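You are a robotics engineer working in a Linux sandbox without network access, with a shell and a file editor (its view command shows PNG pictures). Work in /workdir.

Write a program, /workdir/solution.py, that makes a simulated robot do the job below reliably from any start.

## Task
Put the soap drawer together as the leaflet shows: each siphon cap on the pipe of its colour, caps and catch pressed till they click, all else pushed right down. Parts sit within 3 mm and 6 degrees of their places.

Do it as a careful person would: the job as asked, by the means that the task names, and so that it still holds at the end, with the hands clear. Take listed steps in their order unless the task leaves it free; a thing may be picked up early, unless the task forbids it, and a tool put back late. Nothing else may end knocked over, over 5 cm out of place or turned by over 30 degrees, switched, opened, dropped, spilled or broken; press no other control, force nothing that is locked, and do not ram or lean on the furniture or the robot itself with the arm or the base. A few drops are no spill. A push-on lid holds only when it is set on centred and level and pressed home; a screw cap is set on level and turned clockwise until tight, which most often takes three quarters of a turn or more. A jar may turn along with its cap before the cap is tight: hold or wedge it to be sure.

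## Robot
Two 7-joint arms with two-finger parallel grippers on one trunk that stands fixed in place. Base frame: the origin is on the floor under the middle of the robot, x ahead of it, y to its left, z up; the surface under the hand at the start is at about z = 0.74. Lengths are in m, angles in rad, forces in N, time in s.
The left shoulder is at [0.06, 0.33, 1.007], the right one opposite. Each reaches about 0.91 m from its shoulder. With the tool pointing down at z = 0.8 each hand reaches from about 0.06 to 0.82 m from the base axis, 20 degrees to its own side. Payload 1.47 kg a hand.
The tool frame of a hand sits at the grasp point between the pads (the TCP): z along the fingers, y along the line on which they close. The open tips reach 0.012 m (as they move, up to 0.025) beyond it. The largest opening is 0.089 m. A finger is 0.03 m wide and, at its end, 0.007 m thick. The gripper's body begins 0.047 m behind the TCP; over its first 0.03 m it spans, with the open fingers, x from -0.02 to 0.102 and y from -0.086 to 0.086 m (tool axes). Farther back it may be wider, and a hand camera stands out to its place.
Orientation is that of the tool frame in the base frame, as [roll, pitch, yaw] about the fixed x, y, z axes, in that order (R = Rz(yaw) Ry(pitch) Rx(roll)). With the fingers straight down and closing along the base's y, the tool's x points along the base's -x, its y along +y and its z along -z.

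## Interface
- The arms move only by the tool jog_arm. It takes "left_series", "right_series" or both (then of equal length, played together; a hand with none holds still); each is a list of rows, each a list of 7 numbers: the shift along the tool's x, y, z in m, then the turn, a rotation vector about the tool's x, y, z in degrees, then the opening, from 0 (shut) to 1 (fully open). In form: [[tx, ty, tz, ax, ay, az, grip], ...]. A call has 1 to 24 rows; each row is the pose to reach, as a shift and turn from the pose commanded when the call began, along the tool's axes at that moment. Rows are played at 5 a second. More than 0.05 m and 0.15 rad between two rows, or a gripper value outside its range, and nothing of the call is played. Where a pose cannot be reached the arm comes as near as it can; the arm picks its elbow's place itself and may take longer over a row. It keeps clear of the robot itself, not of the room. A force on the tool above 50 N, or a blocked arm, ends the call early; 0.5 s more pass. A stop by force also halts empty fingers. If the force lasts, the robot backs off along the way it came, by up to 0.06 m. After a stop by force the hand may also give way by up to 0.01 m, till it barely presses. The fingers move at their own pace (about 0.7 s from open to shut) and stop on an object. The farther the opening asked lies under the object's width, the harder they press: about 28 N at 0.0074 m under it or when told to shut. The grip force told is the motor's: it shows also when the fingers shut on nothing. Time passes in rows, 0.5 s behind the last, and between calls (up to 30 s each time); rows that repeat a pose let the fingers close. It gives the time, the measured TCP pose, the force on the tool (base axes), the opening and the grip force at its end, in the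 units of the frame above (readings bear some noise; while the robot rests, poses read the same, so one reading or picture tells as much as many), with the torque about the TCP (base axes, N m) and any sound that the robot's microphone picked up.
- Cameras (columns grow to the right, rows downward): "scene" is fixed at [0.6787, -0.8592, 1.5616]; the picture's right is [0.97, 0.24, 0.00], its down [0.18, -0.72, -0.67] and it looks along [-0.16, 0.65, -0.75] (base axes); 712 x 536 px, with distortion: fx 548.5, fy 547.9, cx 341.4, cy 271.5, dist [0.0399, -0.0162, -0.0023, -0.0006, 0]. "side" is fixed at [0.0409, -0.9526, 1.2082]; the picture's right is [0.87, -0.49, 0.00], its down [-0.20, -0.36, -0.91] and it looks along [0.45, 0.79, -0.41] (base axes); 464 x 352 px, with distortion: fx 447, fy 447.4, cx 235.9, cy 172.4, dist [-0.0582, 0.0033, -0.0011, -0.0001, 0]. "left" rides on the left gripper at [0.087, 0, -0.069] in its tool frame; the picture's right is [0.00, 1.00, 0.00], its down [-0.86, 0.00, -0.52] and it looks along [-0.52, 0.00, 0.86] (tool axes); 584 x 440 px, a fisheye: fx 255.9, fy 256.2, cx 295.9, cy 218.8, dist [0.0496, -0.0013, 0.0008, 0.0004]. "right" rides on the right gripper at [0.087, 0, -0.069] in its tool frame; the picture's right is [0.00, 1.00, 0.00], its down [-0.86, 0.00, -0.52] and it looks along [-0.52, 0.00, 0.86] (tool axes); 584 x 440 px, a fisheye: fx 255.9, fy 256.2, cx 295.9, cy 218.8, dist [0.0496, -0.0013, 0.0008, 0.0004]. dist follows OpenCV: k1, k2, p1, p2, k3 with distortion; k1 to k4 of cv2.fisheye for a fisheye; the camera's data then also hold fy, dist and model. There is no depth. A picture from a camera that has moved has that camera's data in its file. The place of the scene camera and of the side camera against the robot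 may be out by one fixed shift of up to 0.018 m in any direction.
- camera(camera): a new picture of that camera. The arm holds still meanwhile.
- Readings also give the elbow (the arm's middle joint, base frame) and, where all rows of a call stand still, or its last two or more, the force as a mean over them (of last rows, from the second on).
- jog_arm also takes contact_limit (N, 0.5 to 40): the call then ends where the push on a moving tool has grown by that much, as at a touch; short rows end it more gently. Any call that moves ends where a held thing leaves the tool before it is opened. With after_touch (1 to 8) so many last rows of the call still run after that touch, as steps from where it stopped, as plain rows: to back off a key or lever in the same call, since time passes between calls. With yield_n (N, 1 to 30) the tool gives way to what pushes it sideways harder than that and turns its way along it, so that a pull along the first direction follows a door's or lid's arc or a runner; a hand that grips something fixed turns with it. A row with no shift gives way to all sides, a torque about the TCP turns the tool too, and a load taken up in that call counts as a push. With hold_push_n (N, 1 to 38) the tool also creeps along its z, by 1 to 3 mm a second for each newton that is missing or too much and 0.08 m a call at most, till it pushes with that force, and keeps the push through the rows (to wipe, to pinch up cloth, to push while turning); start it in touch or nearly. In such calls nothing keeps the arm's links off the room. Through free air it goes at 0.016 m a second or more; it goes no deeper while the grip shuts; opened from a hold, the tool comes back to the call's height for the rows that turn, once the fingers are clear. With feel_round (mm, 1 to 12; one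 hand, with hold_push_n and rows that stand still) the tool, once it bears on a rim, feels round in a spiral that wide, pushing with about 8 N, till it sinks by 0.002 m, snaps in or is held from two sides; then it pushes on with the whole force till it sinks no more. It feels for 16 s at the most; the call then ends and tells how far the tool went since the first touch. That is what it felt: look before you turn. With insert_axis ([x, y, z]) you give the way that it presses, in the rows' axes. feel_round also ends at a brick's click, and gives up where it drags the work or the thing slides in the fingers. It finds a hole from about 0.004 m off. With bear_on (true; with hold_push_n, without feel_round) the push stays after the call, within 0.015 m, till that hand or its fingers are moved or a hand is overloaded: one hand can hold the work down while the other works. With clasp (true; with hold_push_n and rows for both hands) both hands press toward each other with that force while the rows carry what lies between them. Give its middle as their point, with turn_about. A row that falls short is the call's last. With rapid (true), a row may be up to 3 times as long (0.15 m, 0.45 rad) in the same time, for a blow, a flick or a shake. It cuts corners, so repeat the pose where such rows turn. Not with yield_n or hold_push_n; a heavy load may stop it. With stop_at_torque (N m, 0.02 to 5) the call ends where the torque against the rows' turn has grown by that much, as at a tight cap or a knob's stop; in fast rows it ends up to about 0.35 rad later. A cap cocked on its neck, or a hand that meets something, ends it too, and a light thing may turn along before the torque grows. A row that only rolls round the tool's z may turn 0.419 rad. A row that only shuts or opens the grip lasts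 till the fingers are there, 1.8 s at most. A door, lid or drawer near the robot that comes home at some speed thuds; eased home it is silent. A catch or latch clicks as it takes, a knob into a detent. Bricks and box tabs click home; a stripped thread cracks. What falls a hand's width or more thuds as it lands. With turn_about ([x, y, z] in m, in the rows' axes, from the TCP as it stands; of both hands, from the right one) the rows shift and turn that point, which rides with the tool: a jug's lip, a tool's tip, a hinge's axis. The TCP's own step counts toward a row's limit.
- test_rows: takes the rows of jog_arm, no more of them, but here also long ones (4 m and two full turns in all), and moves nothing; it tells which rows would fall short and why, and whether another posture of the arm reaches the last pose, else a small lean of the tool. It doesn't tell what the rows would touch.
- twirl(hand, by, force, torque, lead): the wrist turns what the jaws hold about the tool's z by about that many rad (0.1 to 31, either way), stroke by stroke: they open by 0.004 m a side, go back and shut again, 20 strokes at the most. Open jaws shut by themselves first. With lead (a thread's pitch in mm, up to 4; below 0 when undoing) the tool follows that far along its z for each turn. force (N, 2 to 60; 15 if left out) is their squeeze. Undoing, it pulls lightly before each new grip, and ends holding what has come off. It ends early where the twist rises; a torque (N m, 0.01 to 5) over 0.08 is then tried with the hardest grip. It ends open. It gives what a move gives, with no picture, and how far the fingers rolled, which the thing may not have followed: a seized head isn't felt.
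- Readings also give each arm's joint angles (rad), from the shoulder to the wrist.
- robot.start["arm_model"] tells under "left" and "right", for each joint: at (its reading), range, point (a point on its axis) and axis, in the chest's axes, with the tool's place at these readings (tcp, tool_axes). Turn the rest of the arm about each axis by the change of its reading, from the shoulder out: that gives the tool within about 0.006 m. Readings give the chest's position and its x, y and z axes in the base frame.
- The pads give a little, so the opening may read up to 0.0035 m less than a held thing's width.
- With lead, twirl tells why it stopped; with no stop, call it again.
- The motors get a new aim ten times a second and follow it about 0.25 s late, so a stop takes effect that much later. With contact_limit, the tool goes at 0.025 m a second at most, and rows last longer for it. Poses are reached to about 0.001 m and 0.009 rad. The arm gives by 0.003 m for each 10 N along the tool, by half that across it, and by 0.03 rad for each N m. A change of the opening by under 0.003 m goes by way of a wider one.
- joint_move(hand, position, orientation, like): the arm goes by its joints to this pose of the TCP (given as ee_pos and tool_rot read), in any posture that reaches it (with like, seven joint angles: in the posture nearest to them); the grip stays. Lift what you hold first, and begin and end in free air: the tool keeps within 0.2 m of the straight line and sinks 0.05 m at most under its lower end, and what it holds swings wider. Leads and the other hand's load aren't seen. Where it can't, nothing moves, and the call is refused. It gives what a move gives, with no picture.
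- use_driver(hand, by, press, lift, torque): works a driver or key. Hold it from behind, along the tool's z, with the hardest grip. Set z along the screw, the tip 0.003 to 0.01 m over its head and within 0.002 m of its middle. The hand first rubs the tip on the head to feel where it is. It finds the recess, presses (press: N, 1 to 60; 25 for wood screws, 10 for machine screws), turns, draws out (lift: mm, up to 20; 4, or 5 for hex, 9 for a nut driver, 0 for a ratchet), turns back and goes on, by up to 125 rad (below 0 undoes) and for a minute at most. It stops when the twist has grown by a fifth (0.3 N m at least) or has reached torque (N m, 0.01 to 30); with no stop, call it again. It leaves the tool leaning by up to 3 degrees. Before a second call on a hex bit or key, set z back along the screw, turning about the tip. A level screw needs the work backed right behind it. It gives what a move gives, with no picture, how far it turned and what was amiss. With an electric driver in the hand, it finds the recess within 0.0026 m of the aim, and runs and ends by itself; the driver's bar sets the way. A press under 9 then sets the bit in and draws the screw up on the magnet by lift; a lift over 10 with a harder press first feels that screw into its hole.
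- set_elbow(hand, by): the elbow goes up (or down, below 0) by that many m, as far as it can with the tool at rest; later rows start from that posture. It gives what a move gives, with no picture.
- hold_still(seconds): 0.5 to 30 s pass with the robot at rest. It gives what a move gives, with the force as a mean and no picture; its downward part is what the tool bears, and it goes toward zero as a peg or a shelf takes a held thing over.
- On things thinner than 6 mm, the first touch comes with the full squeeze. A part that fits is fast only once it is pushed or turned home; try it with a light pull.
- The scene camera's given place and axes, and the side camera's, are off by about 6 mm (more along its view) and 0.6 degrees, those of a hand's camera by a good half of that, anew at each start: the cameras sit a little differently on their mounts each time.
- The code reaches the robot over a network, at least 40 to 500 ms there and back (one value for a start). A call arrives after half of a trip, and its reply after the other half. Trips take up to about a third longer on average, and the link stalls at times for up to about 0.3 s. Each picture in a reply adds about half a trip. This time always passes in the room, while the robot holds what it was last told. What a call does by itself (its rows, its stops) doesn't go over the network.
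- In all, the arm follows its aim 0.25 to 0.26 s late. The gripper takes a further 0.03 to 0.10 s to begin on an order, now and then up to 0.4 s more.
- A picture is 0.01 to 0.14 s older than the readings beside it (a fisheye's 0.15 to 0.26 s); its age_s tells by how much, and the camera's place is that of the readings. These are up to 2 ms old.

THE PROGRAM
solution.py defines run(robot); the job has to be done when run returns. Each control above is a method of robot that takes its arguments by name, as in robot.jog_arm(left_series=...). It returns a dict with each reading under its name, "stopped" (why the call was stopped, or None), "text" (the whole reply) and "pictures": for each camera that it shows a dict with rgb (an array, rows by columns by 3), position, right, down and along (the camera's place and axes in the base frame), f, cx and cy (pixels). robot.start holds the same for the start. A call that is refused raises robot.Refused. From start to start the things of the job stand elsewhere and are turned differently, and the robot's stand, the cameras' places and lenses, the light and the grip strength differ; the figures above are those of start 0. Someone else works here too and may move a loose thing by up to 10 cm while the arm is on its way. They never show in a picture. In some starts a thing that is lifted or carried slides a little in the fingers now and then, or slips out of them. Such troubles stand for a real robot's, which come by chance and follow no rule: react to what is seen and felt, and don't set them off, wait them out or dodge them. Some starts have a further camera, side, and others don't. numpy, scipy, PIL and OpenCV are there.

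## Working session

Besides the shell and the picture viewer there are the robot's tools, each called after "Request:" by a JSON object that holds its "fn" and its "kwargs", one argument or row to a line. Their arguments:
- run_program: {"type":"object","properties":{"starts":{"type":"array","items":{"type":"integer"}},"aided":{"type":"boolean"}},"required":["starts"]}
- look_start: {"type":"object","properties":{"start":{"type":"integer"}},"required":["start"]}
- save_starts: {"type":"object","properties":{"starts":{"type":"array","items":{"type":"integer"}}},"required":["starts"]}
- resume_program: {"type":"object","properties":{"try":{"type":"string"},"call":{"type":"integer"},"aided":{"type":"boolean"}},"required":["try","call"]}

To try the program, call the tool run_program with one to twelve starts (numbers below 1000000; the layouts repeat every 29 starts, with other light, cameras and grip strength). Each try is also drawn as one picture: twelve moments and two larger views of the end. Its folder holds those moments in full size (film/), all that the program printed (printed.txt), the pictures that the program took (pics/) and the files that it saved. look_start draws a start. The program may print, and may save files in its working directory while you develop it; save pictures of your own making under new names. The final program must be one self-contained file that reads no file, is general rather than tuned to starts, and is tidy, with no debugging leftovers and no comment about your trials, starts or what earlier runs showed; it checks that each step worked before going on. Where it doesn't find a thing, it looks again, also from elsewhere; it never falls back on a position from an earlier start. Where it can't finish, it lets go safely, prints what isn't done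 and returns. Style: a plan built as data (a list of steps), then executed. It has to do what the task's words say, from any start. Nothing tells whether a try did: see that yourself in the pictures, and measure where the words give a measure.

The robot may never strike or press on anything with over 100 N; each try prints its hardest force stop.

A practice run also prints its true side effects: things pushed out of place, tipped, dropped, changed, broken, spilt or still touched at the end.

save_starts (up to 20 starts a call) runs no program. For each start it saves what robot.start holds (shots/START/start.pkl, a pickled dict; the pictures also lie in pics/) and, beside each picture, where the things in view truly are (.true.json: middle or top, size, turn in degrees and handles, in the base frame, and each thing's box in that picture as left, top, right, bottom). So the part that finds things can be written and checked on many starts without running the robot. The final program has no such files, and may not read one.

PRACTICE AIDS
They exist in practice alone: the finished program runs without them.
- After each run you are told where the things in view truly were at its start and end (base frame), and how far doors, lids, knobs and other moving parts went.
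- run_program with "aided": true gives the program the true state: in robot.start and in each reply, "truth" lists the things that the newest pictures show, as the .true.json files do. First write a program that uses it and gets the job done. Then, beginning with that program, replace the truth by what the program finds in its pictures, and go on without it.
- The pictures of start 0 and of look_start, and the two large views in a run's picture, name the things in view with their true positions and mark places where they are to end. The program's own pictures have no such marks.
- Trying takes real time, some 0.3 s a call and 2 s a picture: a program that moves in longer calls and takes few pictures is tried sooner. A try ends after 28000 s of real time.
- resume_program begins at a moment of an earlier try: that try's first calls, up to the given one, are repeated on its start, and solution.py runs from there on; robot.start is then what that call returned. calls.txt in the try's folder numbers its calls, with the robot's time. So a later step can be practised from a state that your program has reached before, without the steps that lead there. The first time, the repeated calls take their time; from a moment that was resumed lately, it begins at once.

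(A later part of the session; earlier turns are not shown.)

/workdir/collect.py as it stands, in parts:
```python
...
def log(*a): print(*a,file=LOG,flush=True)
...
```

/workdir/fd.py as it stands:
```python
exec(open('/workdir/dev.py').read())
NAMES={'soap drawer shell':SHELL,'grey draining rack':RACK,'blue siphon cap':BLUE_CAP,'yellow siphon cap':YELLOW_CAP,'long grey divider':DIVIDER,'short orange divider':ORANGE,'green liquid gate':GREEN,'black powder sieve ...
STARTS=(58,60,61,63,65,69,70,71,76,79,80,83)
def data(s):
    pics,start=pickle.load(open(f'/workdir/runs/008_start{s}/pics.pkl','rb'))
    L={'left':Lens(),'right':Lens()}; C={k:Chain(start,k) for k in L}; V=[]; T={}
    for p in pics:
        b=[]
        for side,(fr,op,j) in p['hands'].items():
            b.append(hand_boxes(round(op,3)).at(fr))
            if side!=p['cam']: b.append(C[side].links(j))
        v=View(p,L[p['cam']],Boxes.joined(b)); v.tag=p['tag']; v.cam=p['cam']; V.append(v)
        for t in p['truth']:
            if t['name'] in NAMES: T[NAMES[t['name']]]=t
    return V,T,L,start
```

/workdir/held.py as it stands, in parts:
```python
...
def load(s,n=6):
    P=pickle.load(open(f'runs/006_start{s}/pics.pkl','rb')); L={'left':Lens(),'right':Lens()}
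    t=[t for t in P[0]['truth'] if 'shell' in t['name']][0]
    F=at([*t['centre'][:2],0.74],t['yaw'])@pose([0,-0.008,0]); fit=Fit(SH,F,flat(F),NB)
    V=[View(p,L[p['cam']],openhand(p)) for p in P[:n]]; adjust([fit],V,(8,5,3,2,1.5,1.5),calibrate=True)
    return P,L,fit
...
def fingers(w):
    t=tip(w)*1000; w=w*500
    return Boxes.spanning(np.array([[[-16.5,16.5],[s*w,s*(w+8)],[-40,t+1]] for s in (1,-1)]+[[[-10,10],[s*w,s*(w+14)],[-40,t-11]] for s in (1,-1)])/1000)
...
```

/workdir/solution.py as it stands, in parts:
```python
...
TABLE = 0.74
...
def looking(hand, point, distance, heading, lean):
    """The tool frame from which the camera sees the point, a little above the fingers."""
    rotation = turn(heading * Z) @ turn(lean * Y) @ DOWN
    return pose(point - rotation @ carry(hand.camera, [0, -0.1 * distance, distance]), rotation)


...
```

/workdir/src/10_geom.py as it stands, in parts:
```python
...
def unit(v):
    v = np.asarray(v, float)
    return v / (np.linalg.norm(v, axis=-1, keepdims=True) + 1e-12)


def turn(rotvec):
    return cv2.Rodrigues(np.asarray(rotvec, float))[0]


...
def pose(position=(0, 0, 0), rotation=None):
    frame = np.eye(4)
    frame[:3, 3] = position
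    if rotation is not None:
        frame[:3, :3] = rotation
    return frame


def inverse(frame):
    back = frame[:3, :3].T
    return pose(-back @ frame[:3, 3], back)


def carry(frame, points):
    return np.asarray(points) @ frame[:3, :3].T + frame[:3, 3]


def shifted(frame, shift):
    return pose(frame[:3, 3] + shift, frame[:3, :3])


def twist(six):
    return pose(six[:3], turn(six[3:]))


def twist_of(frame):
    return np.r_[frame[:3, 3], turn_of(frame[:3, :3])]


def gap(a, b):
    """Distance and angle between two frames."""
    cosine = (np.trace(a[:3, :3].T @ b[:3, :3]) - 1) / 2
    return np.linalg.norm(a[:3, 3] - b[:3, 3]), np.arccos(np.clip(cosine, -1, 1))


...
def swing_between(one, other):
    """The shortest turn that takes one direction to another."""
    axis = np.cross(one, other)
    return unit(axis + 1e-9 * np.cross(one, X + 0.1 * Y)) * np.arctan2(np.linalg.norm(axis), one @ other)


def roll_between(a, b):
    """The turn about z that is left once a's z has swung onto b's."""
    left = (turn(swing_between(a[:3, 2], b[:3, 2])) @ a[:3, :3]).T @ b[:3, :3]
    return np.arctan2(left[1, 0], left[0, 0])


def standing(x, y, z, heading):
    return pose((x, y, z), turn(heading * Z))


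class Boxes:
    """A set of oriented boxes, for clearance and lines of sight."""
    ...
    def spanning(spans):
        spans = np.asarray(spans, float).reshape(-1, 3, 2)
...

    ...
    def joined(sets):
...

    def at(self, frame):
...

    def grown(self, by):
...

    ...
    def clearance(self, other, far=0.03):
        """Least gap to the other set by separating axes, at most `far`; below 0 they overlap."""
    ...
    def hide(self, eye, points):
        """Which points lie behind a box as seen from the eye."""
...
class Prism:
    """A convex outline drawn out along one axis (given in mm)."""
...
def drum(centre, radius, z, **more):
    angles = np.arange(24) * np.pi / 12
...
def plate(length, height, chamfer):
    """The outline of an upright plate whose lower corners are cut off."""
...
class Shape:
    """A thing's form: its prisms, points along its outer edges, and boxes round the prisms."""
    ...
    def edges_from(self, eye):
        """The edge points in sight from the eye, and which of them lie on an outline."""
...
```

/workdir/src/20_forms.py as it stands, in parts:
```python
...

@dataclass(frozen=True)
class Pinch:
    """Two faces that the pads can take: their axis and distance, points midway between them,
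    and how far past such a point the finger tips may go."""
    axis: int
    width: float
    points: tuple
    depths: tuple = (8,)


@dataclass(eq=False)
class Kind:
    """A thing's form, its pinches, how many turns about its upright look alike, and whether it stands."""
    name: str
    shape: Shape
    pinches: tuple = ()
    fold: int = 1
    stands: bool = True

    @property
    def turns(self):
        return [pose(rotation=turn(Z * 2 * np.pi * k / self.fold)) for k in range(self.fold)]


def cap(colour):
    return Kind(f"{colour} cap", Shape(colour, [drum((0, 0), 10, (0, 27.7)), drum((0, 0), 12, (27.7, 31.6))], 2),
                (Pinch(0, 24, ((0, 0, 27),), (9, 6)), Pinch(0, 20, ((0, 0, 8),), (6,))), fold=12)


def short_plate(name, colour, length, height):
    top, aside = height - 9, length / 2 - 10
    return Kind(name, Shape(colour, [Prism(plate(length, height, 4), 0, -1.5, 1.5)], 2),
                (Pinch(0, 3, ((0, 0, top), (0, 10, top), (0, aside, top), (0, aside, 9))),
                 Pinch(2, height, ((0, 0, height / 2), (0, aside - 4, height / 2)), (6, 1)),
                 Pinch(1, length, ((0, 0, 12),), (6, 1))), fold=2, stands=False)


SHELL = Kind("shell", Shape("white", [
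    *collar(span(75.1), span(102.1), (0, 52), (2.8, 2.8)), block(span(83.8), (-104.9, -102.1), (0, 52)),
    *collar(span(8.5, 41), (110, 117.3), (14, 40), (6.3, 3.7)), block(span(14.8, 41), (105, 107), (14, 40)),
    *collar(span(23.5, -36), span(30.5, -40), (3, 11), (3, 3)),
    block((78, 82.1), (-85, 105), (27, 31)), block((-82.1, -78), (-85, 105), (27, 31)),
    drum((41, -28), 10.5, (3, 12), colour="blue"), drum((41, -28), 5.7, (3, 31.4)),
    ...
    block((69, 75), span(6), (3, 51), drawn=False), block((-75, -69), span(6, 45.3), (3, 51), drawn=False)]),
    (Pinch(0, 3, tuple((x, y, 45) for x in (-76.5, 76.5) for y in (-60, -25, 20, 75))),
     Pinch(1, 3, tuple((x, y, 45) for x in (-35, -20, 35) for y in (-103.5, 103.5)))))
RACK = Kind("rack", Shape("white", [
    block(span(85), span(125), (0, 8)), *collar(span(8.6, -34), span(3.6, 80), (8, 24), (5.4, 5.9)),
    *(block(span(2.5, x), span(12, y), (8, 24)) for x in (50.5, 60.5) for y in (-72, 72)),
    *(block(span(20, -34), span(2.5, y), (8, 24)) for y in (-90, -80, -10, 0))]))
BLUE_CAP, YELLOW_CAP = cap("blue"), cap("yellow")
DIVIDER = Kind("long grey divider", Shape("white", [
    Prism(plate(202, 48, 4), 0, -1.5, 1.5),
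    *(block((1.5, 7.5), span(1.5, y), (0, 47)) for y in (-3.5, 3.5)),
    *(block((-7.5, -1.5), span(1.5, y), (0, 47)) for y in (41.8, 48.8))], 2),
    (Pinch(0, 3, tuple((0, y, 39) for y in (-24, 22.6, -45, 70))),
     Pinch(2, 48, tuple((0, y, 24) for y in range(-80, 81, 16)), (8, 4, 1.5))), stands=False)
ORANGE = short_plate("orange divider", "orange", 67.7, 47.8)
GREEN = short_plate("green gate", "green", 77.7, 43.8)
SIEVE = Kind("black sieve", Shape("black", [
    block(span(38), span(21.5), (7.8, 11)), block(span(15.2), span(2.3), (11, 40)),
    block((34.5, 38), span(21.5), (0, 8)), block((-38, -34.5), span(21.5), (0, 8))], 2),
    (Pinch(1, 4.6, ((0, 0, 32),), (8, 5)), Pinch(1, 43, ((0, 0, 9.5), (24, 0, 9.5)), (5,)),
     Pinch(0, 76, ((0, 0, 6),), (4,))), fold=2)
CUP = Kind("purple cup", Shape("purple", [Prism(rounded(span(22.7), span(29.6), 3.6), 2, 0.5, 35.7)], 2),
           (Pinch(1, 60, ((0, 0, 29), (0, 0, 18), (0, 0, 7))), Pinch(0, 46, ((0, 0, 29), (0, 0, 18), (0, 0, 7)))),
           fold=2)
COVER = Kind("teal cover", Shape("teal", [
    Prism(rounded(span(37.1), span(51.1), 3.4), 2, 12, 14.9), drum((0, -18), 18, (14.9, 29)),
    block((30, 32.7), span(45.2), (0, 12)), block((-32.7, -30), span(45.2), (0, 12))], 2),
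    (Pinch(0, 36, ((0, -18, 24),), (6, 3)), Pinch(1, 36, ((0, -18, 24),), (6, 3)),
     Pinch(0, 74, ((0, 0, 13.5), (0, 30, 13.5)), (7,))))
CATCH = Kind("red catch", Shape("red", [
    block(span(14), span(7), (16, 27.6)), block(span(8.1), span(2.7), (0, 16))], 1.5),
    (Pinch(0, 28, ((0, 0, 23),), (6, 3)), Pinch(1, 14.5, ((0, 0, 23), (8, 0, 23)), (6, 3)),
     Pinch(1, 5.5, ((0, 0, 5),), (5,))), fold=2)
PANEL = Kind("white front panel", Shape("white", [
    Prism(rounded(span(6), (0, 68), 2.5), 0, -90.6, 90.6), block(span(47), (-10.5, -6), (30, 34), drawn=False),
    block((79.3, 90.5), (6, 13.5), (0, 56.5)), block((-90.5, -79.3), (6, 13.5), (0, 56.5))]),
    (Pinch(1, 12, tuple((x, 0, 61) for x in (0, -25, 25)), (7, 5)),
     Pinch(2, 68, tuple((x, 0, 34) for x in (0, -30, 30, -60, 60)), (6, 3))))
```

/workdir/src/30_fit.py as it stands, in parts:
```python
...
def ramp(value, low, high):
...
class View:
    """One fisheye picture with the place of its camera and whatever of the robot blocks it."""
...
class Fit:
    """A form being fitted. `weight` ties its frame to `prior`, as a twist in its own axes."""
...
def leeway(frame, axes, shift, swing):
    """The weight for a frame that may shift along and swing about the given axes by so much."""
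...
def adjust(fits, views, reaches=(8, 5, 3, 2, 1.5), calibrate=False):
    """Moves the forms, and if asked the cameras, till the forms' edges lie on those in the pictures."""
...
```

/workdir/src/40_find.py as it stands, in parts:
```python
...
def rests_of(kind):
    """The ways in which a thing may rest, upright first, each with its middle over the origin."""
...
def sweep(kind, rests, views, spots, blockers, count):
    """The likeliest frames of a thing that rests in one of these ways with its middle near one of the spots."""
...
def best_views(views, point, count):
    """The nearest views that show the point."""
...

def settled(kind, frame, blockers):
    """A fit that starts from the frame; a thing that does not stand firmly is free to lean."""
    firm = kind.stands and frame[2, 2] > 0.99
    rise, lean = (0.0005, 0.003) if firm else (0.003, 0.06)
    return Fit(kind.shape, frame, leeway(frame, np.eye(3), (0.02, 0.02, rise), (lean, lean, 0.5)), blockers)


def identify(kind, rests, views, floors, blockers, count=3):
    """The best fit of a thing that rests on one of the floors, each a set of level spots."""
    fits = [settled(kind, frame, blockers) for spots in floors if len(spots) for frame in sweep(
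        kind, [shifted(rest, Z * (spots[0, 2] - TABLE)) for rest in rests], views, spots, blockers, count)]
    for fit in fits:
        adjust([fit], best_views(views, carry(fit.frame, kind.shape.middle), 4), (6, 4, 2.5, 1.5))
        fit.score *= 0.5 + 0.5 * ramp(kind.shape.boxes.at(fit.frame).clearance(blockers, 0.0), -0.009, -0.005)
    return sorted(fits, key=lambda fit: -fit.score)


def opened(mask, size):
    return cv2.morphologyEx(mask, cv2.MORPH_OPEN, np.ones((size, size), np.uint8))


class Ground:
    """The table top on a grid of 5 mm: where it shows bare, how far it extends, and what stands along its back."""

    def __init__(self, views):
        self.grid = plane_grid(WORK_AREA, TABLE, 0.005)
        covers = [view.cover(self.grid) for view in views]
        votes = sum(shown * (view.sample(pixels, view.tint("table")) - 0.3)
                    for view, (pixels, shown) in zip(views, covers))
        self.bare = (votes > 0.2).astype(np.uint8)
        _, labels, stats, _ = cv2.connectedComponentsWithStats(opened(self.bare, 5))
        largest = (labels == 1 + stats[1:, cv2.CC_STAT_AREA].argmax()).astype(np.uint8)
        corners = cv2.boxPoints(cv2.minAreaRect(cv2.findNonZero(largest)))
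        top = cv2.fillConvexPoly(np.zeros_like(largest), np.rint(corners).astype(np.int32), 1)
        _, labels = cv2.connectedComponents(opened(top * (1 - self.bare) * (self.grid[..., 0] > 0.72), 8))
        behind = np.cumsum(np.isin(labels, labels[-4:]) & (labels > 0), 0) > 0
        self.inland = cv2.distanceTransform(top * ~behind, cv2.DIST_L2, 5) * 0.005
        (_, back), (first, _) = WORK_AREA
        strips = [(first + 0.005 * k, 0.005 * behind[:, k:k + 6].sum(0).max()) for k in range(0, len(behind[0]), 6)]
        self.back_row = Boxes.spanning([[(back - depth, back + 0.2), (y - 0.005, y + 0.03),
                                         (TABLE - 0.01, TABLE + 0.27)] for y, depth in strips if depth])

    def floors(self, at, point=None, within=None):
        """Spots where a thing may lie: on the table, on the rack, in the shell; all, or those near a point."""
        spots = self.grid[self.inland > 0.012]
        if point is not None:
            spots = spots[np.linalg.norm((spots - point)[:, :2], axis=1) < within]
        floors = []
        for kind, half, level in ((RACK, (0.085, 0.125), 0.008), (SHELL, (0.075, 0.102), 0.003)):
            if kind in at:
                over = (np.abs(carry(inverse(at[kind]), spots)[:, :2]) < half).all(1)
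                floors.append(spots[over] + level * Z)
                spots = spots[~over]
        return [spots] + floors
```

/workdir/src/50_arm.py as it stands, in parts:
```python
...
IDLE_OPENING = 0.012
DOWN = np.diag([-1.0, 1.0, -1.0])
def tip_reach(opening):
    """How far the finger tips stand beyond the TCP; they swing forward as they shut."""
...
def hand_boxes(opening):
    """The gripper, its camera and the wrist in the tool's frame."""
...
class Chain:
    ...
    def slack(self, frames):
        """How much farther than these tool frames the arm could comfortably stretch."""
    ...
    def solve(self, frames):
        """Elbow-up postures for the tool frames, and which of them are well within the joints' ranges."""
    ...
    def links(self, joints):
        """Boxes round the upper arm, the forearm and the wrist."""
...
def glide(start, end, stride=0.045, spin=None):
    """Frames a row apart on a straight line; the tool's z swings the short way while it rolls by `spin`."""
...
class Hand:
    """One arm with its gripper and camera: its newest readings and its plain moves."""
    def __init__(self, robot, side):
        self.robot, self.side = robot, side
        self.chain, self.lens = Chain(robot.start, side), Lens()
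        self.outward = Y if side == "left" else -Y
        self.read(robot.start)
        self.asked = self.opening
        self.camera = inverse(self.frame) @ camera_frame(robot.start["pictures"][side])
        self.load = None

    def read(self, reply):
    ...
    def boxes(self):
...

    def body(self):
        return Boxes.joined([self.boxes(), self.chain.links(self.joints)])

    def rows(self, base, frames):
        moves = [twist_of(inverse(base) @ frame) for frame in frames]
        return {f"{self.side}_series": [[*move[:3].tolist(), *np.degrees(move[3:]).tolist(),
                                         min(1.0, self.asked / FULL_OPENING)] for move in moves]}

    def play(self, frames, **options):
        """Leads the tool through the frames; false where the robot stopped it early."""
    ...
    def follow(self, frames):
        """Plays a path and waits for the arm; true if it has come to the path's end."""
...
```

View /workdir/v/s.png

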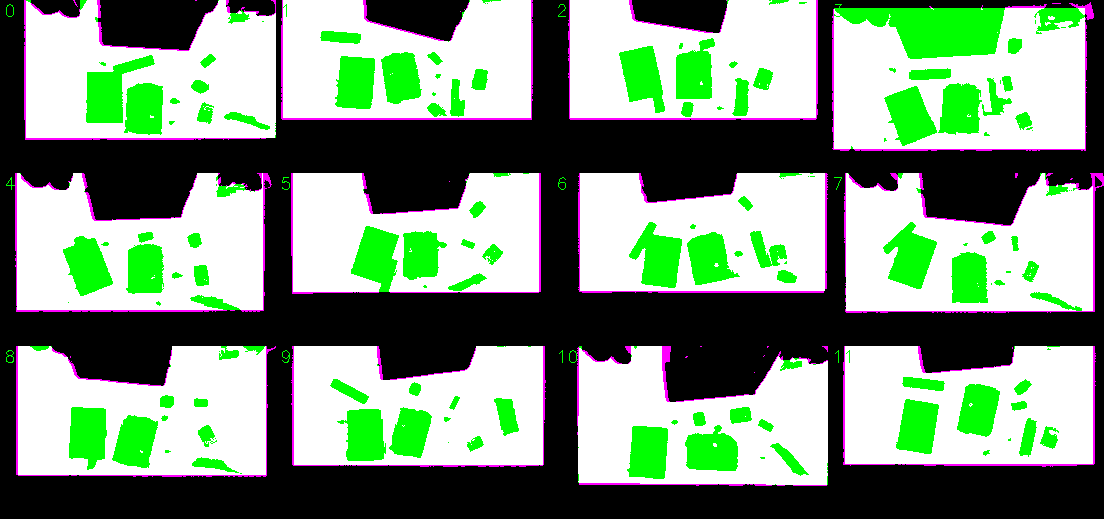

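```bash
cd /workdir && python - <<'E'
s=open('src/40_find.py').read()
s=s.replace("np.isin(labels, labels[-4:]) & (labels > 0)","np.isin(labels, labels[top.any(1)][-10:]) & (labels > 0)")
s=s.replace('''        self.back_row = Boxes.spanning([[(back - depth, back + 0.2), (y - 0.005, y + 0.03),
                                         (TABLE - 0.01, TABLE + 0.27)] for y, depth in strips if depth])''','''        self.back_row = Boxes.spanning([[(back - max(depth, 0.06), back + 0.2), (y - 0.005, y + 0.03),
                                         (TABLE - 0.01, TABLE + 0.27)] for y, depth in strips])''')
a=s.index('def identify('); b=s.index('def opened')
s=s[:a]+'''def identify(kind, rests, views, floors, blockers, count=3):
    """Fits of a thing that rests on one of the floors, each a set of level spots; the best comes first."""
    fits = [settled(kind, frame, blockers) for spots in floors if len(spots) for frame in sweep(
        kind, [shifted(rest, Z * (spots[0, 2] - TABLE)) for rest in rests], views, spots, blockers, count)]
    for fit in fits:
        adjust([fit], best_views(views, carry(fit.frame, kind.shape.middle), 4), (6, 4, 2.5, 1.5))
        astray = np.linalg.norm((np.concatenate(floors) - carry(fit.frame, kind.shape.middle))[:, :2], axis=1).min()
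        sunk = -kind.shape.boxes.at(fit.frame).clearance(blockers, 0.0)
        fit.score *= 1 - 0.5 * max(ramp(sunk, 0.005, 0.009), ramp(astray, 0.004, 0.008))
    return sorted(fits, key=lambda fit: -fit.score)


'''+s[b:]
open('src/40_find.py','w').write(s)
E
python t4.py 65 63 > o1.txt & python t4.py 80 69 > o2.txt; wait; cat o1.txt o2.txt
```

```text
65 long grey divider 8.7s y-155 T 90 0.43 d3 y-65 T87 | 0.41 d3 y115 T92 | 0.37 d5 y115 T86 | 0.35 d233 y-178 T6
63 long grey divider 7.0s y -82 T 90 0.66 d2 y3 T93 | 0.57 d2 y-177 T93 | 0.56 d2 y3 T86 | 0.55 d2 y-177 T86
80 long grey divider 10.1s y -94 T  0 0.37 d2 y-94 T2 | 0.33 d2 y86 T2 | 0.26 d33 y86 T4 | 0.18 d417 y89 T7
69 long grey divider 10.8s y  76 T104 0.54 d4 y-104 T95 | 0.54 d3 y-104 T96 | 0.45 d4 y76 T85 | 0.43 d4 y76 T95
```

```bash
cd /workdir && grep -h -i "sound\|click\|thud" -r runs/006_start24/*.txt runs/006_start6/*.txt | cut -c1-300 | head -5; ls runs runs/006_start24; python - <<'E'
import pickle
st=pickle.load(open('/workdir/shots/3/start.pkl','rb')); print(st['text'][:1500])
E
grep -h "stopped\|contact" runs/006_start24/log.txt | cut -c1-400 | head -5
```

```text
runs:
003_start1
004_start1
005_start1
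005_start3
005_start4
005_start5
005_start6
005_start7
006_start13
006_start24
006_start6
006_start8
007_start29
007_start31
007_start32
007_start47
008_start58
008_start60
008_start61
008_start63
008_start65
008_start69
008_start70
008_start71
008_start76
008_start79
008_start80
008_start83

runs/006_start24:
calls.txt
film
film.png
log.txt
pics
pics.pkl
printed.txt
solution.py
time: 0.0
left_ee_pos: [0.4444, 0.1292, 1.0395]
left_tool_rot: [-3.141, 0.0, 3.14]
left_force: [1.1, -0.1, -0.5]
left_moment: [0.0, -0.03, 0.0]
left_opening: 0.0885
left_grip_force: 0.0
left_joint angles: [0.986, -0.173, -0.464, 1.998, -0.08, 1.3, -2.594]
left_elbow: [0.078, 0.3458, 1.3041]
right_ee_pos: [0.4248, -0.1843, 1.0524]
right_tool_rot: [-3.142, 0.002, 3.14]
right_force: [0.6, 0.2, -0.1]
right_moment: [0.05, 0.02, 0.04]
right_opening: 0.0889
right_grip_force: 0.0
right_joint angles: [1.445, -0.496, -0.852, 2.08, -0.372, 1.414, -2.423]
right_elbow: [0.0848, -0.4422, 1.2805]
chest position: [-0.0001, 0.0, 1.0069]
chest axes: [[1.0, -0.0004, 0.0], [0.0004, 1.0, 0.0], [0.0, 0.0, 1.0]]
STOP stopped in row 1 (left hand): the force on the tool changed by as much as was asked; the commanded pose now lies on the row's line, as far along as the tool got [ 0.00189619 -0.00046369  0.01731376]
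back 75.1 [0.5229, 0.2061, 0.8198] [-3.142, -0.009, 0.021] [-0.1, 0.4, 2.3] [0.05, 0.04, 0.0] 0.0 20.0 stopped in row 1 (left hand): the force on the tool changed by as much as was asked; the commanded pose now lies on the row's line, as far along as the tool got {"left joints allow a turn about the tool's z of": [3.491, -3.491], 'stops so far': '1, the hardest at 62 N'}
```

```bash
cd /workdir && ls src && cat src/40_find.py | head -60
```

```text
00_head.py
10_geom.py
20_forms.py
30_fit.py
40_find.py
50_arm.py
60_cell.py

# ---------------------------------------------------------------- finding things

BEARINGS = np.arange(16, dtype=np.float32) * np.pi / 8


def edge_maps(views, colour, grid, blockers):
    """For each outward bearing, how clearly the views show an edge of that colour at the grid's points."""
    total = np.zeros((len(BEARINGS), *grid.shape[:2]), np.float32)
    seen, sum_up = np.full(grid.shape[:2], 0.4, np.float32), np.ones((1, 3))
    for view in views:
        pixels, shown = view.cover(grid, blockers)
        seen += shown
        rgb, own = view.sample(pixels), view.sample(pixels, view.tint(colour))
        by_x, by_y = cv2.Sobel(rgb, -1, 0, 1), cv2.Sobel(rgb, -1, 1, 0)
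        xx, yy, xy = (cv2.transform(product, sum_up) for product in (by_x * by_x, by_y * by_y, by_x * by_y))
        strength = ramp(np.sqrt(xx + yy) / (1 + 1.4 * cv2.transform(rgb, sum_up)), 0.03, 0.15)
        at = np.nonzero(shown & (strength > 0.05) & (cv2.dilate(own, None) > 0.1))
        bearing = np.arctan2(2 * xy[at], xx[at] - yy[at]) / 2
        across = 1.2 * np.array([np.cos(bearing), np.sin(bearing)])
        ahead, behind = (map_coordinates(own, at + side * across, order=1) for side in (1, -1))
        facing = np.cos(bearing - BEARINGS[:, None])
        merit = np.where(facing > 0, behind * (1 - 0.5 * ahead), ahead * (1 - 0.5 * behind))
        total[:, at[0], at[1]] += strength[at] * merit * np.exp(8 * (facing * facing - 1))
    return np.stack([cv2.GaussianBlur(layer, (0, 0), 0.7) for layer in total / seen])


def level_outline(shape, frame, count=90):
    """Points on the level edges that outline a form from above, and their outward bearings."""
    middle = carry(frame, shape.middle)
    eyes = [middle + 0.3 * Z + 0.2 * turn(k * np.pi / 3 * Z) @ X for k in range(6)]
    index = np.concatenate([seen[outline] for seen, outline in
                            (shape.edges_from(carry(inverse(frame), eye)) for eye in eyes)])
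    index = np.sort(index[np.abs(shape.tangents[index] @ frame[2, :3]) < 0.3])
    index = index[np.linspace(0, len(index) - 1, min(count, len(index))).astype(int)]
    across = np.cross(shape.tangents[index] @ frame[:3, :3].T, Z)
    across *= np.sign((across * (shape.outward[index] @ frame[:3, :3].T)).sum(1))[:, None]
    return carry(frame, shape.points[index]), np.arctan2(across[:, 1], across[:, 0])


def rests_of(kind):
    """The ways in which a thing may rest, upright first, each with its middle over the origin."""
    frames, ups = [], []
    for rotation in (turn(np.pi / 2 * axis) for axis in (0 * Y, Y, -Y, X, -X, 2 * Y)):
        if all(rotation[2] @ up < 0.9 for up in ups):
            ups += [same[:3, :3] @ rotation[2] for same in kind.turns]
            foot = TABLE - (kind.shape.corners @ rotation[2]).min()
            frames.append(pose(np.r_[-(rotation @ kind.shape.middle)[:2], foot], rotation))
    return frames


def sweep(kind, rests, views, spots, blockers, count):
    """The likeliest frames of a thing that rests in one of these ways with its middle near one of the spots."""
    shape, pitch, maps, found = kind.shape, 0.003, {}, []
    rim = int(np.linalg.norm(shape.corners - shape.middle, axis=1).max() / pitch) + 2
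    low, high = spots.min(0)[:2], spots.max(0)[:2]
    grid = plane_grid(np.c_[low - rim * pitch, high + (rim + 1) * pitch], TABLE, pitch)
    rows, columns = np.array(grid.shape[:2]) - 2 * rim
    allowed = np.zeros((rows, columns), np.uint8)
    allowed[tuple(((spots[:, :2] - low) / pitch).astype(int).T)] = 1
```

```bash
cd /workdir && python - <<'E'
s=open('src/20_forms.py').read()
a=s.index('@dataclass(frozen=True)\nclass Pinch'); b=s.index('SHELL = ')
s=s[:a]+'''@dataclass(frozen=True)
class Pinch:
    """Two faces that the pads can take: their axis and distance, points midway between them, and how far
    past such a point the finger tips may go. With no width it is a spot to press with the shut fingers."""
    axis: int
    width: float
    points: tuple
    depths: tuple = (0,)


@dataclass(eq=False)
class Kind:
    """A thing's form, its pinches, how many turns about its upright look alike, and whether it stands."""
    name: str
    shape: Shape
    pinches: tuple = ()
    fold: int = 1
    stands: bool = True

    def alike(self, frame):
        return [frame @ standing(0, 0, 0, 2 * np.pi * k / self.fold) for k in range(self.fold)]


def press_spots(*points):
    return Pinch(0, 0, points), Pinch(1, 0, points)


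def cap(colour):
    return Kind(f"{colour} cap", Shape(colour, [drum((0, 0), 10, (0, 27.7)), drum((0, 0), 12, (27.7, 31.6))], 2),
                (Pinch(0, 24, ((0, 0, 29.6),), (12, 8)), Pinch(0, 20, ((0, 0, 8),), (6,)),
                 Pinch(0, 0, ((0, 0, 31.6),))), fold=12)


def short_plate(name, colour, length, height):
    top, aside = height - 9, length / 2 - 10
    return Kind(name, Shape(colour, [Prism(plate(length, height, 4), 0, -1.5, 1.5)], 2),
                (Pinch(0, 3, ((0, 0, top), (0, 8, top), (0, aside, top), (0, aside, 9)), (8, 4)),
                 Pinch(2, height, ((0, 0, height / 2), (0, aside - 4, height / 2)), (6, 0.5)),
                 Pinch(1, length, ((0, 0, 12),), (6, 0.5)), *press_spots((0, 0, height))), fold=2, stands=False)


'''+s[b:]
s=s.replace('''    (Pinch(0, 3, tuple((x, y, 45) for x in (-76.5, 76.5) for y in (-60, -25, 20, 75))),
     Pinch(1, 3, tuple((x, y, 45) for x in (-35, -20, 35) for y in (-103.5, 103.5)))))''','''    (Pinch(0, 3, tuple((x, y, 45) for y in (20, -25, -60, 75) for x in (-76.5, 76.5)), (8,)),
     Pinch(1, 3, tuple((x, y, 45) for x in (-20, -40, 35) for y in (-103.5, 103.5)), (8,))))''')
s=s.replace('''    (Pinch(0, 3, tuple((0, y, 39) for y in (-24, 22.6, -45, 70))),
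     Pinch(2, 48, tuple((0, y, 24) for y in range(-80, 81, 16)), (8, 4, 1.5))), stands=False)''','''    (Pinch(0, 3, tuple((0, y, 39) for y in (22.6, -24, -45, 70)), (9, 5)),
     Pinch(2, 48, tuple((0, y, 24) for y in sorted(range(-75, 76, 15), key=abs)), (7, 4, 2)),
     Pinch(1, 10, tuple((x, y, z) for z in (24, 12, 36) for x, y in ((4.5, 0), (-4.5, 45.3))), (2.5,)),
     *press_spots((0, 22, 48), (0, -22, 48))), stands=False)''')
s=s.replace('''    (Pinch(1, 4.6, ((0, 0, 32),), (8, 5)), Pinch(1, 43, ((0, 0, 9.5), (24, 0, 9.5)), (5,)),
     Pinch(0, 76, ((0, 0, 6),), (4,))), fold=2)''','''    (Pinch(1, 4.6, ((0, 0, 32),), (11, 6)), Pinch(1, 43, ((0, 0, 9.5), (24, 0, 9.5)), (6,)),
     Pinch(0, 76, ((0, 0, 6),), (4,)), *press_spots((0, 0, 40))), fold=2)''')
s=s.replace('''           (Pinch(1, 60, ((0, 0, 29), (0, 0, 18), (0, 0, 7))), Pinch(0, 46, ((0, 0, 29), (0, 0, 18), (0, 0, 7)))),
           fold=2)''','''           (Pinch(1, 60, ((0, 0, 29), (0, 0, 18), (0, 0, 7)), (10,)),
            Pinch(0, 46, ((0, 0, 29), (0, 0, 18), (0, 0, 7)), (10,)),
            *press_spots((20, 0, 35.7), (0, 27, 35.7))), fold=2)''')
s=s.replace('''    (Pinch(0, 36, ((0, -18, 24),), (6, 3)), Pinch(1, 36, ((0, -18, 24),), (6, 3)),
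     Pinch(0, 74, ((0, 0, 13.5), (0, 30, 13.5)), (7,))))''','''    (Pinch(0, 36, ((0, -18, 24),), (7, 4)), Pinch(1, 36, ((0, -18, 24),), (7, 4)),
     Pinch(0, 74, ((0, 0, 13.5), (0, 30, 13.5)), (7,)), *press_spots((0, -3, 29))))''')
s=s.replace('''    (Pinch(0, 28, ((0, 0, 23),), (6, 3)), Pinch(1, 14.5, ((0, 0, 23), (8, 0, 23)), (6, 3)),
     Pinch(1, 5.5, ((0, 0, 5),), (5,))), fold=2)''','''    (Pinch(0, 28, ((0, 0, 22), (0, 9.5, 22), (0, -9.5, 22), (0, 13, 22), (0, -13, 22)), (4, 1)),
     Pinch(1, 14.5, ((0, 0, 22), (8, 0, 22)), (5, 2)), Pinch(1, 5.5, ((0, 0, 5),), (5,)),
     *press_spots((0, 3, 27.6), (0, 11, 27.6))), fold=2)''')
s=s.replace('''tuple((x, 0, 34) for x in (0, -30, 30, -60, 60)), (6, 3))))''','''tuple((x, 0, 34) for x in (0, -30, 30, -60, 60)), (6, 3)), *press_spots((0, 0, 68))))''')
open('src/20_forms.py','w').write(s)

s=open('src/40_find.py').read()
s=s.replace("ups += [same[:3, :3] @ rotation[2] for same in kind.turns]","ups += [same[2, :3] for same in kind.alike(pose(rotation=rotation))]")
open('src/40_find.py','w').write(s)

s=open('src/50_arm.py').read()
s=s.replace('''        moves = [twist_of(inverse(base) @ frame) for frame in frames]
''','''        moves = [twist_of(inverse(base) @ frame) for frame in frames]
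        for before, move in zip(moves, moves[1:]):
            other_way = move[3:] - 2 * np.pi * unit(move[3:])
            move[3:] = min(move[3:], other_way, key=lambda spin: np.linalg.norm(spin - before[3:]))
''')
s=s.replace('''    def body(self):
        return Boxes.joined([self.boxes(), self.chain.links(self.joints)])
''','''    def body(self):
        return Boxes.joined([self.boxes(), self.chain.links(self.joints)])

    def held(self):
        return self.frame @ inverse(self.load.grasp.frame)

    def has_lost_load(self):
        return self.load is not None and self.opening < max(0.0008, self.load.grasp.width - 0.0045)
''')
open('src/50_arm.py','w').write(s)
E
cat > src/60_cell.py <<'E'

# ---------------------------------------------------------------- the cell: what is where, and how to get about

SAFE_HEIGHT = TABLE + 0.078


class Trouble(Exception):
    """Something did not go as meant; the step goes on from what is then seen."""


@dataclass(eq=False)
class Grasp:
    """The tool's frame in a thing's own, the width between the pads, and how poor a hold that is."""
    frame: np.ndarray
    width: float
    cost: float = 0.0


@dataclass
class Load:
    kind: Kind
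    grasp: Grasp


class Cell:
    """The two hands and all that is known of the table."""

    def __init__(self, robot):
        self.robot = robot
        self.hands = [Hand(robot, "left"), Hand(robot, "right")]
        self.at, self.fitted, self.ground = {}, [], None

    def other(self, hand):
        return self.hands[hand is self.hands[0]]

    def holder(self, kind):
        return next((hand for hand in self.hands if hand.load and hand.load.kind is kind), None)

    def note(self, kind, frame):
        """Takes down where a thing is; what is fitted into the shell goes along with it."""
        for part in self.fitted if kind is SHELL else ():
            self.at[part] = frame @ inverse(self.at[SHELL]) @ self.at[part]
        self.at[kind] = frame

    def things(self, *without):
        """Boxes round all that is not in a hand."""
        return Boxes.joined([kind.shape.boxes.at(frame) for kind, frame in self.at.items()
                             if kind not in without and not self.holder(kind)]
                            + ([self.ground.back_row] if self.ground else []))

    def screens(self, kind):
        """Boxes round all that may hide the thing from a camera."""
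        return Boxes.joined([self.things(kind)] + [hand.load.kind.shape.boxes.at(hand.held()) for hand in self.hands
                                                   if hand.load and hand.load.kind is not kind])


def room(boxes, obstacles, far=0.03):
    """The least gap between the boxes and the table or the obstacles."""
    above = boxes.lowest() - TABLE
    return above if above < 0 else min(above, boxes.clearance(obstacles, far))


def outfit(hand):
    """The hand and what it holds, in the tool's frame."""
    boxes = [hand_boxes(round(opening, 3)) for opening in {hand.opening, hand.opening if hand.load else hand.asked}]
    return Boxes.joined(boxes + ([hand.load.kind.shape.boxes.at(inverse(hand.load.grasp.frame))] if hand.load else []))


def whole_arm(hand):
    return Boxes.joined([outfit(hand).at(hand.frame), hand.chain.links(hand.joints)])


def backed(tool, distance):
    return tool @ pose(-distance * Z)


def effort(hand, frame, joints):
    """Roughly the seconds it takes to get to a frame."""
    swing = np.linalg.norm(swing_between(hand.frame[:3, 2], frame[:3, 2]))
    return max(gap(hand.frame, frame)[0] / 0.2, np.hypot(swing, joints[6] - hand.joints[6]) / 0.7)


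def raised(hand, frame, height):
    """The frame lifted to at least that height, and drawn in where the arm would not reach it."""
    lifted = shifted(frame, Z * max(0.0, height - frame[2, 3]))
    short = min(0.0, hand.chain.slack(frame)) - hand.chain.slack(lifted)
    return shifted(lifted, unit((hand.chain.shoulder - frame[:3, 3]) * [1, 1, 0]) * 1.2 * max(0.0, short))


def route(hand, target, height, spin):
    """Up to a height, across and down again, with a pause at each corner."""
    up, over = raised(hand, hand.frame, height), raised(hand, target, height)
    rise = glide(hand.frame, up) + [up] if gap(hand.frame, up)[0] > 0.001 else []
    fall = [over] + glide(over, target) if gap(over, target)[0] > 0.001 else []
    return rise + glide(up, over, spin=spin) + fall


def clear_paths(hand, target, obstacles):
    """Paths to the target that keep clear of the obstacles and cross the table at a safe height."""
    chain, moving = hand.chain, outfit(hand)
    ends = [(frame, room(moving.at(frame), obstacles), moving.at(frame).lowest()) for frame in (hand.frame, target)]

    def clear(frame):
        boxes, wide, low = moving.at(frame), 0.02, SAFE_HEIGHT
        for end, gap_there, lowest in ends:
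            wide = min(wide, min(gap_there, 0.8 * gap_there) - 0.002 + 0.15 * gap(frame, end)[0])
            low = min(low, lowest - 0.004 + np.linalg.norm((frame - end)[:2, 3]) + 0.1 * gap(frame, end)[1])
        return boxes.lowest() >= low and room(boxes, obstacles) >= wide

    joints, roll = chain.solve(target)[0][0], roll_between(hand.frame, target)
    wanted = (np.sign(chain.axes[6] @ chain.tool[:3, 2]) * (joints[6] - hand.joints[6])
              + (joints[0] - hand.joints[0]) * chain.axes[0] @ target[:3, 2])
    heights = TABLE + np.arange(0.1, 0.42, 0.03)
    heights = [0.0, *heights[heights > min(hand.frame[2, 3], target[2, 3]) + 0.01]]
    for spin in sorted((roll, roll - np.copysign(2 * np.pi, roll)), key=lambda spin: abs(spin - wanted)):
        paths = (route(hand, target, height, spin) for height in heights)
        yield from itertools.islice((path for path in paths if all(map(clear, path))), 0, 5, 2)


def check_load(cell, hand):
    """Notes it where a held thing has slipped out."""
    if hand.has_lost_load():
        kind, place = hand.load.kind, carry(hand.held(), hand.load.kind.shape.middle)
        hand.load = None
        cell.note(kind, shifted(rests_of(kind)[0], place * [1, 1, 0]))
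        raise Trouble(f"the {kind.name} slipped out of the fingers")


def travel(cell, hand, target, aside=True):
    """Takes a hand to a frame through free air; with `aside` the other hand makes way if need be."""
    other = cell.other(hand)
    there = Boxes.joined([outfit(hand).at(target), hand.chain.links(hand.chain.solve(target)[0][0])])
    if aside and there.clearance(whole_arm(other), 0.05) < 0.04:
        park(cell, other)
    for attempt in range(3):
        obstacles = Boxes.joined([cell.things(), whole_arm(other).grown(0.005)])
        path = next(filter(hand.reaches_along, clear_paths(hand, target, obstacles)), None)
        arrived = path and hand.follow(path)
        check_load(cell, hand)
        if arrived:
            return
        if aside and attempt == 0 and not is_parked(other):
            park(cell, other)
        elif attempt < 2:
            unwind(cell, hand, target)
    raise Trouble(f"the {hand.side} hand found no way")


def unwind(cell, hand, target):
    """Brings an arm into a fresh posture, high above its own side of the table."""
    hand.follow(glide(hand.frame, raised(hand, hand.frame, TABLE + 0.3)))
    frame = pose(hand.chain.shoulder * [0, 1, 0] + [0.45, 0, TABLE + 0.3], target[:3, :3])
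    try:
        hand.read(cell.robot.joint_move(
            hand=hand.side, position=frame[:3, 3].tolist(), like=hand.chain.solve(frame)[0][0].tolist(),
            orientation=Rotation.from_matrix(frame[:3, :3]).as_euler("xyz").tolist()))
    except cell.robot.Refused:
        pass


def parking_spot(hand):
    return hand.outward * 0.46 + [0.38, 0, TABLE + 0.25]


def is_parked(hand):
    return np.linalg.norm(hand.frame[:3, 3] - parking_spot(hand)) < 0.03


def park(cell, hand):
    """Takes a hand out to its own side, clear of the work."""
    if not is_parked(hand):
        frames = [pose(parking_spot(hand), turn(heading * Z) @ DOWN) for heading in np.arange(12) * np.pi / 6]
        choices = [(effort(hand, frame, joints) + 0.5 * abs(joints[6]), k) for k, (frame, joints, fine)
                   in enumerate(zip(frames, *hand.chain.solve(frames))) if fine]
        travel(cell, hand, frames[min(choices)[1]], aside=False)
E
cat > src/70_look.py <<'E'

# ---------------------------------------------------------------- looking

CLEARLY_SEEN = 0.4
SURVEY_SPOTS = ((0.52, 0.06), (0.72, 0.1), (0.72, 0.4), (0.5, 0.38))


def picture(cell, hand):
    reply = cell.robot.camera(camera=hand.side)
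    return View(reply["pictures"][hand.side], hand.lens, Boxes.joined([hand.boxes(), cell.other(hand).body()]))


def looking(hand, point, distance, heading, lean):
    """The tool frame from which the camera sees the point, a little above the fingers."""
    rotation = turn(heading * Z) @ turn(lean * Y) @ DOWN
    return pose(point - rotation @ carry(hand.camera, [0, -0.12 * distance, distance]), rotation)


def viewpoints(cell, hand, kind, frame, distance, earlier):
    """Free tool frames to look at a thing from: first those near at hand that show much of it, and anew."""
    middle, other = carry(frame, kind.shape.middle), cell.other(hand)
    tools = [looking(hand, middle, distance, heading, lean) for heading in np.arange(16) * np.pi / 8
             for lean in (0.5, 0.25, 0.0, -0.25, -0.5, -0.75)]
    things, busy = cell.things(), whole_arm(other) if other.load else Boxes.joined([])
    screens = Boxes.joined([cell.screens(kind)] + [other.body()] * bool(other.load))
    choices = []
    for tool, joints, fine in zip(tools, *hand.chain.solve(tools)):
        boxes = outfit(hand).at(tool)
        if not fine or hand.chain.slack(tool) < 0 or boxes.lowest() < SAFE_HEIGHT or room(boxes, things) < 0.02:
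            continue
        if Boxes.joined([boxes, hand.chain.links(joints)]).clearance(busy, 0.05) < 0.03:
            continue
        eye = (tool @ hand.camera)[:3, 3]
        index, outline = kind.shape.edges_from(carry(inverse(frame), eye))
        points = carry(frame, kind.shape.points[index[outline]])
        shown = ~Boxes.joined([screens, boxes]).hide(eye, points)
        if shown.mean() > 0.15:
            spread = np.linalg.eigvalsh(np.cov(unit(points[shown] - eye).T))[1:].prod() ** 0.25
            news = min([np.linalg.norm(np.cross(unit(eye - middle), unit(view.frame[:3, 3] - middle)))
                        for view in earlier] + [0.8])
            choices.append((np.log(shown.mean() * spread * (news + 0.05)) - 0.07 * effort(hand, tool, joints), tool))
    return [tool for _, tool in sorted(choices, key=lambda choice: -choice[0])]


def look_at(cell, hands, kind, frame, distance, earlier):
    """A picture of a thing by the first of the hands that gets to a viewpoint, or None."""
    for hand in hands:
        for tool in [tool for extra in (0, 0.05, 0.12) for tool in
                     viewpoints(cell, hand, kind, frame, distance + extra, earlier)[:2]][:2]:
            try:
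                travel(cell, hand, tool, aside=not cell.other(hand).load)
                return picture(cell, hand)
            except Trouble:
                pass
    return None


def nearest_hands(cell, point):
    return sorted(cell.hands, key=lambda hand: np.linalg.norm(hand.chain.shoulder - point) + bool(hand.load))


def survey(cell):
    """Pictures of the whole table, straight down from high above."""
    views, rotation = [], turn(np.pi * Z) @ turn(0.54 * Y) @ DOWN
    for hand in (hand for hand in cell.hands if not hand.load):
        park(cell, cell.other(hand))
        hand.asked = IDLE_OPENING
        for x, y in SURVEY_SPOTS:
            eye = hand.outward * y + [x, 0, TABLE + 0.41]
            travel(cell, hand, pose(eye - rotation @ hand.camera[:3, 3], rotation))
            views.append(picture(cell, hand))
    return views


def search(cell, kind, views, rests, within=np.inf):
    """The best fit of a thing anywhere so near its last known place, or None."""
    near = carry(cell.at.get(kind, np.eye(4)), kind.shape.middle)
    others = {other: frame for other, frame in cell.at.items() if other is not kind}
    walls = [other.shape.boxes.at(frame).grown(0.005) for other, frame in others.items()
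             if other in (SHELL, PANEL) and kind.shape.colour == "white"]
    fits = identify(kind, rests, views, cell.ground.floors(others, near, within),
                    Boxes.joined([cell.screens(kind), *walls]))
    return fits[0] if fits else None


def calibrate(cell):
    """Learns how the two cameras really sit, from pictures of the shell from several sides."""
    views = []
    for hand in cell.hands[::-1]:
        own = []
        for _ in range(4):
            own += filter(None, [look_at(cell, [hand], SHELL, cell.at[SHELL], 0.22, own)])
        views += own
    fit = settled(SHELL, cell.at[SHELL], cell.screens(SHELL))
    former = [(hand.lens.twist, hand.lens.weight) for hand in cell.hands]
    adjust([fit], views, (12, 8, 5, 3, 2, 1.5), calibrate=True)
    if fit.score < CLEARLY_SEEN:
        for hand, (twist_before, weight) in zip(cell.hands, former):
            hand.lens.twist, hand.lens.weight = twist_before, weight
        raise Trouble("the shell was not seen clearly")
    cell.note(SHELL, fit.frame)


def take_stock(cell):
    """Finds the table, the shell and then every other thing."""
    cell.at.clear()
    views = survey(cell)
    cell.ground = Ground(views)
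    shell = search(cell, SHELL, views[:4], rests_of(SHELL)[:1])
    if shell is None:
        raise Trouble("the shell was not found")
    cell.note(SHELL, shell.frame)
    calibrate(cell)
    for kind in (RACK, PANEL, BLUE_CAP, YELLOW_CAP, SIEVE, CUP, COVER, CATCH, ORANGE, GREEN, DIVIDER):
        for rests in (rests_of(kind)[:3 if kind in (CATCH, DIVIDER) else 1], rests_of(kind)):
            fit = search(cell, kind, views, rests)
            if fit and fit.score > 0.25:
                cell.note(kind, fit.frame)
                break


def half_turns(kind, frame):
    """The frame, and those half a turn from it in which the thing may look much the same."""
    axes = {DIVIDER: (X, Y, Z), ORANGE: (X,), GREEN: (X,), COVER: (Z,), PANEL: (Z,)}.get(kind, ())
    about = pose(kind.shape.middle)
    return [frame] + [frame @ about @ pose(rotation=turn(np.pi * axis)) @ inverse(about) for axis in axes]


def refit(cell, kind, views, frames):
    """The best fit of a resting thing that starts from one of the frames."""
    fits = [settled(kind, frame, cell.screens(kind)) for frame in frames]
    for fit in fits:
        adjust([fit], views)
    return max(fits, key=lambda fit: fit.score)


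def locate(cell, kind):
    """Looks closely at a thing, and farther and farther round if it is not there; gives the views of it."""
    views = []
    for attempt, within in enumerate((0.14, 0.14, 0.3, np.inf, 0.14, 0.14)):
        if kind in cell.at:
            hands = nearest_hands(cell, cell.at[kind][:3, 3])
            distance = 0.3 if within > 0.2 else 0.22 if kind is SHELL else 0.17
            views += filter(None, [look_at(cell, hands, kind, cell.at[kind], distance, views[-2:])])
            fit = refit(cell, kind, views[-2:], half_turns(kind, cell.at[kind]))
            if fit.score > CLEARLY_SEEN - 0.02 * attempt:
                cell.note(kind, fit.frame)
                if attempt or stands_firmly(kind, fit.frame):
                    return views[-2:]
                continue
        if within == np.inf or kind not in cell.at:
            views, within = survey(cell), np.inf
        fit = search(cell, kind, views, rests_of(kind)[:1 if kind is SHELL else None], within)
        if fit and fit.score > 0.25:
            cell.note(kind, fit.frame)
    raise Trouble(f"the {kind.name} was not found")


def gauge(cell, hand, views, turned=False):
    """Measures how the held thing sits between the pads; false if the pictures do not show it."""
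    kind, grasp, axes = hand.load.kind, hand.load.grasp, hand.frame[:3, :3]
    contact = hand.frame @ pose(Z * (tip_reach(grasp.width) - 0.007))

    def fitted(frame):
        fit = Fit(kind.shape, frame, leeway(frame, axes, (0.005, 0.001, 0.005), (0.02, 0.1, 0.02)), cell.screens(kind))
        adjust([fit], views)
        return fit

    starts = half_turns(kind, hand.held()) if turned else [hand.held()]
    fit = max(map(fitted, starts), key=lambda fit: fit.score)
    if fit.score < CLEARLY_SEEN + 0.1:
        slides = [contact @ twist([x, 0, z, 0, swing, 0]) @ inverse(contact) @ fit.prior for x in (-0.008, 0, 0.008)
                  for z in (0, 0.008) for swing in (-0.4, -0.2, 0, 0.2, 0.4)]
        slid = max(map(fitted, slides), key=lambda fit: fit.score)
        fit = slid if slid.score > fit.score + 0.03 else fit
    if fit.score > 0.25:
        hand.load.grasp = Grasp(inverse(fit.frame) @ hand.frame, grasp.width)
    return fit.score > 0.25
E
python - <<'E'
s=open('/workdir/src/40_find.py').read()
s=s.replace('''def settled(kind, frame, blockers):
    """A fit that starts from the frame; a thing that does not stand firmly is free to lean."""
    firm = kind.stands and frame[2, 2] > 0.99
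    rise, lean = (0.0005, 0.003) if firm else (0.003, 0.06)
''','''def stands_firmly(kind, frame):
    return kind.stands and frame[2, 2] > 0.995 and abs(frame[2, 3] - TABLE) < 0.002


def settled(kind, frame, blockers):
    """A fit that starts from the frame; a thing that does not stand firmly is free to lean."""
    firm = stands_firmly(kind, frame)
    if firm:
        frame = standing(*frame[:2, 3], TABLE, np.arctan2(frame[1, 0], frame[0, 0]))
    rise, lean = (0.0002, 0.001) if firm else (0.003, 0.06)
''')
s=s.replace('''    def floors(self, at, point=None, within=None):
        """Spots where a thing may lie: on the table, on the rack, in the shell; all, or those near a point."""
        spots = self.grid[self.inland > 0.012]
        if point is not None:
            spots = spots[np.linalg.norm((spots - point)[:, :2], axis=1) < within]
''','''    def margin(self, points):
        """How far the points lie from the table's edges and from its back row."""
        cells = np.rint((points[..., :2] - self.grid[0, 0, :2]) / 0.005).astype(int)
        return self.inland[tuple(np.moveaxis(cells.clip(0, np.array(self.inland.shape) - 1), -1, 0))]

    def floors(self, at, point, within):
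        """Spots near a point where a thing may lie: on the table, on the rack and in the shell."""
        spots = self.grid[self.inland > 0.012]
        spots = spots[np.linalg.norm((spots - point)[:, :2], axis=1) < within]
''')
s=s.replace("        self.bare = (votes > 0.2)","        bare = (votes > 0.2)").replace("self.bare","bare")
s=s.replace('"""The table top on a grid of 5 mm: where it shows bare, how far it extends, and what stands along its back."""','"""The table top on a grid of 5 mm: how far it extends, and what stands along its back."""')
open('/workdir/src/40_find.py','w').write(s)
E
```

```text
(no output)
```

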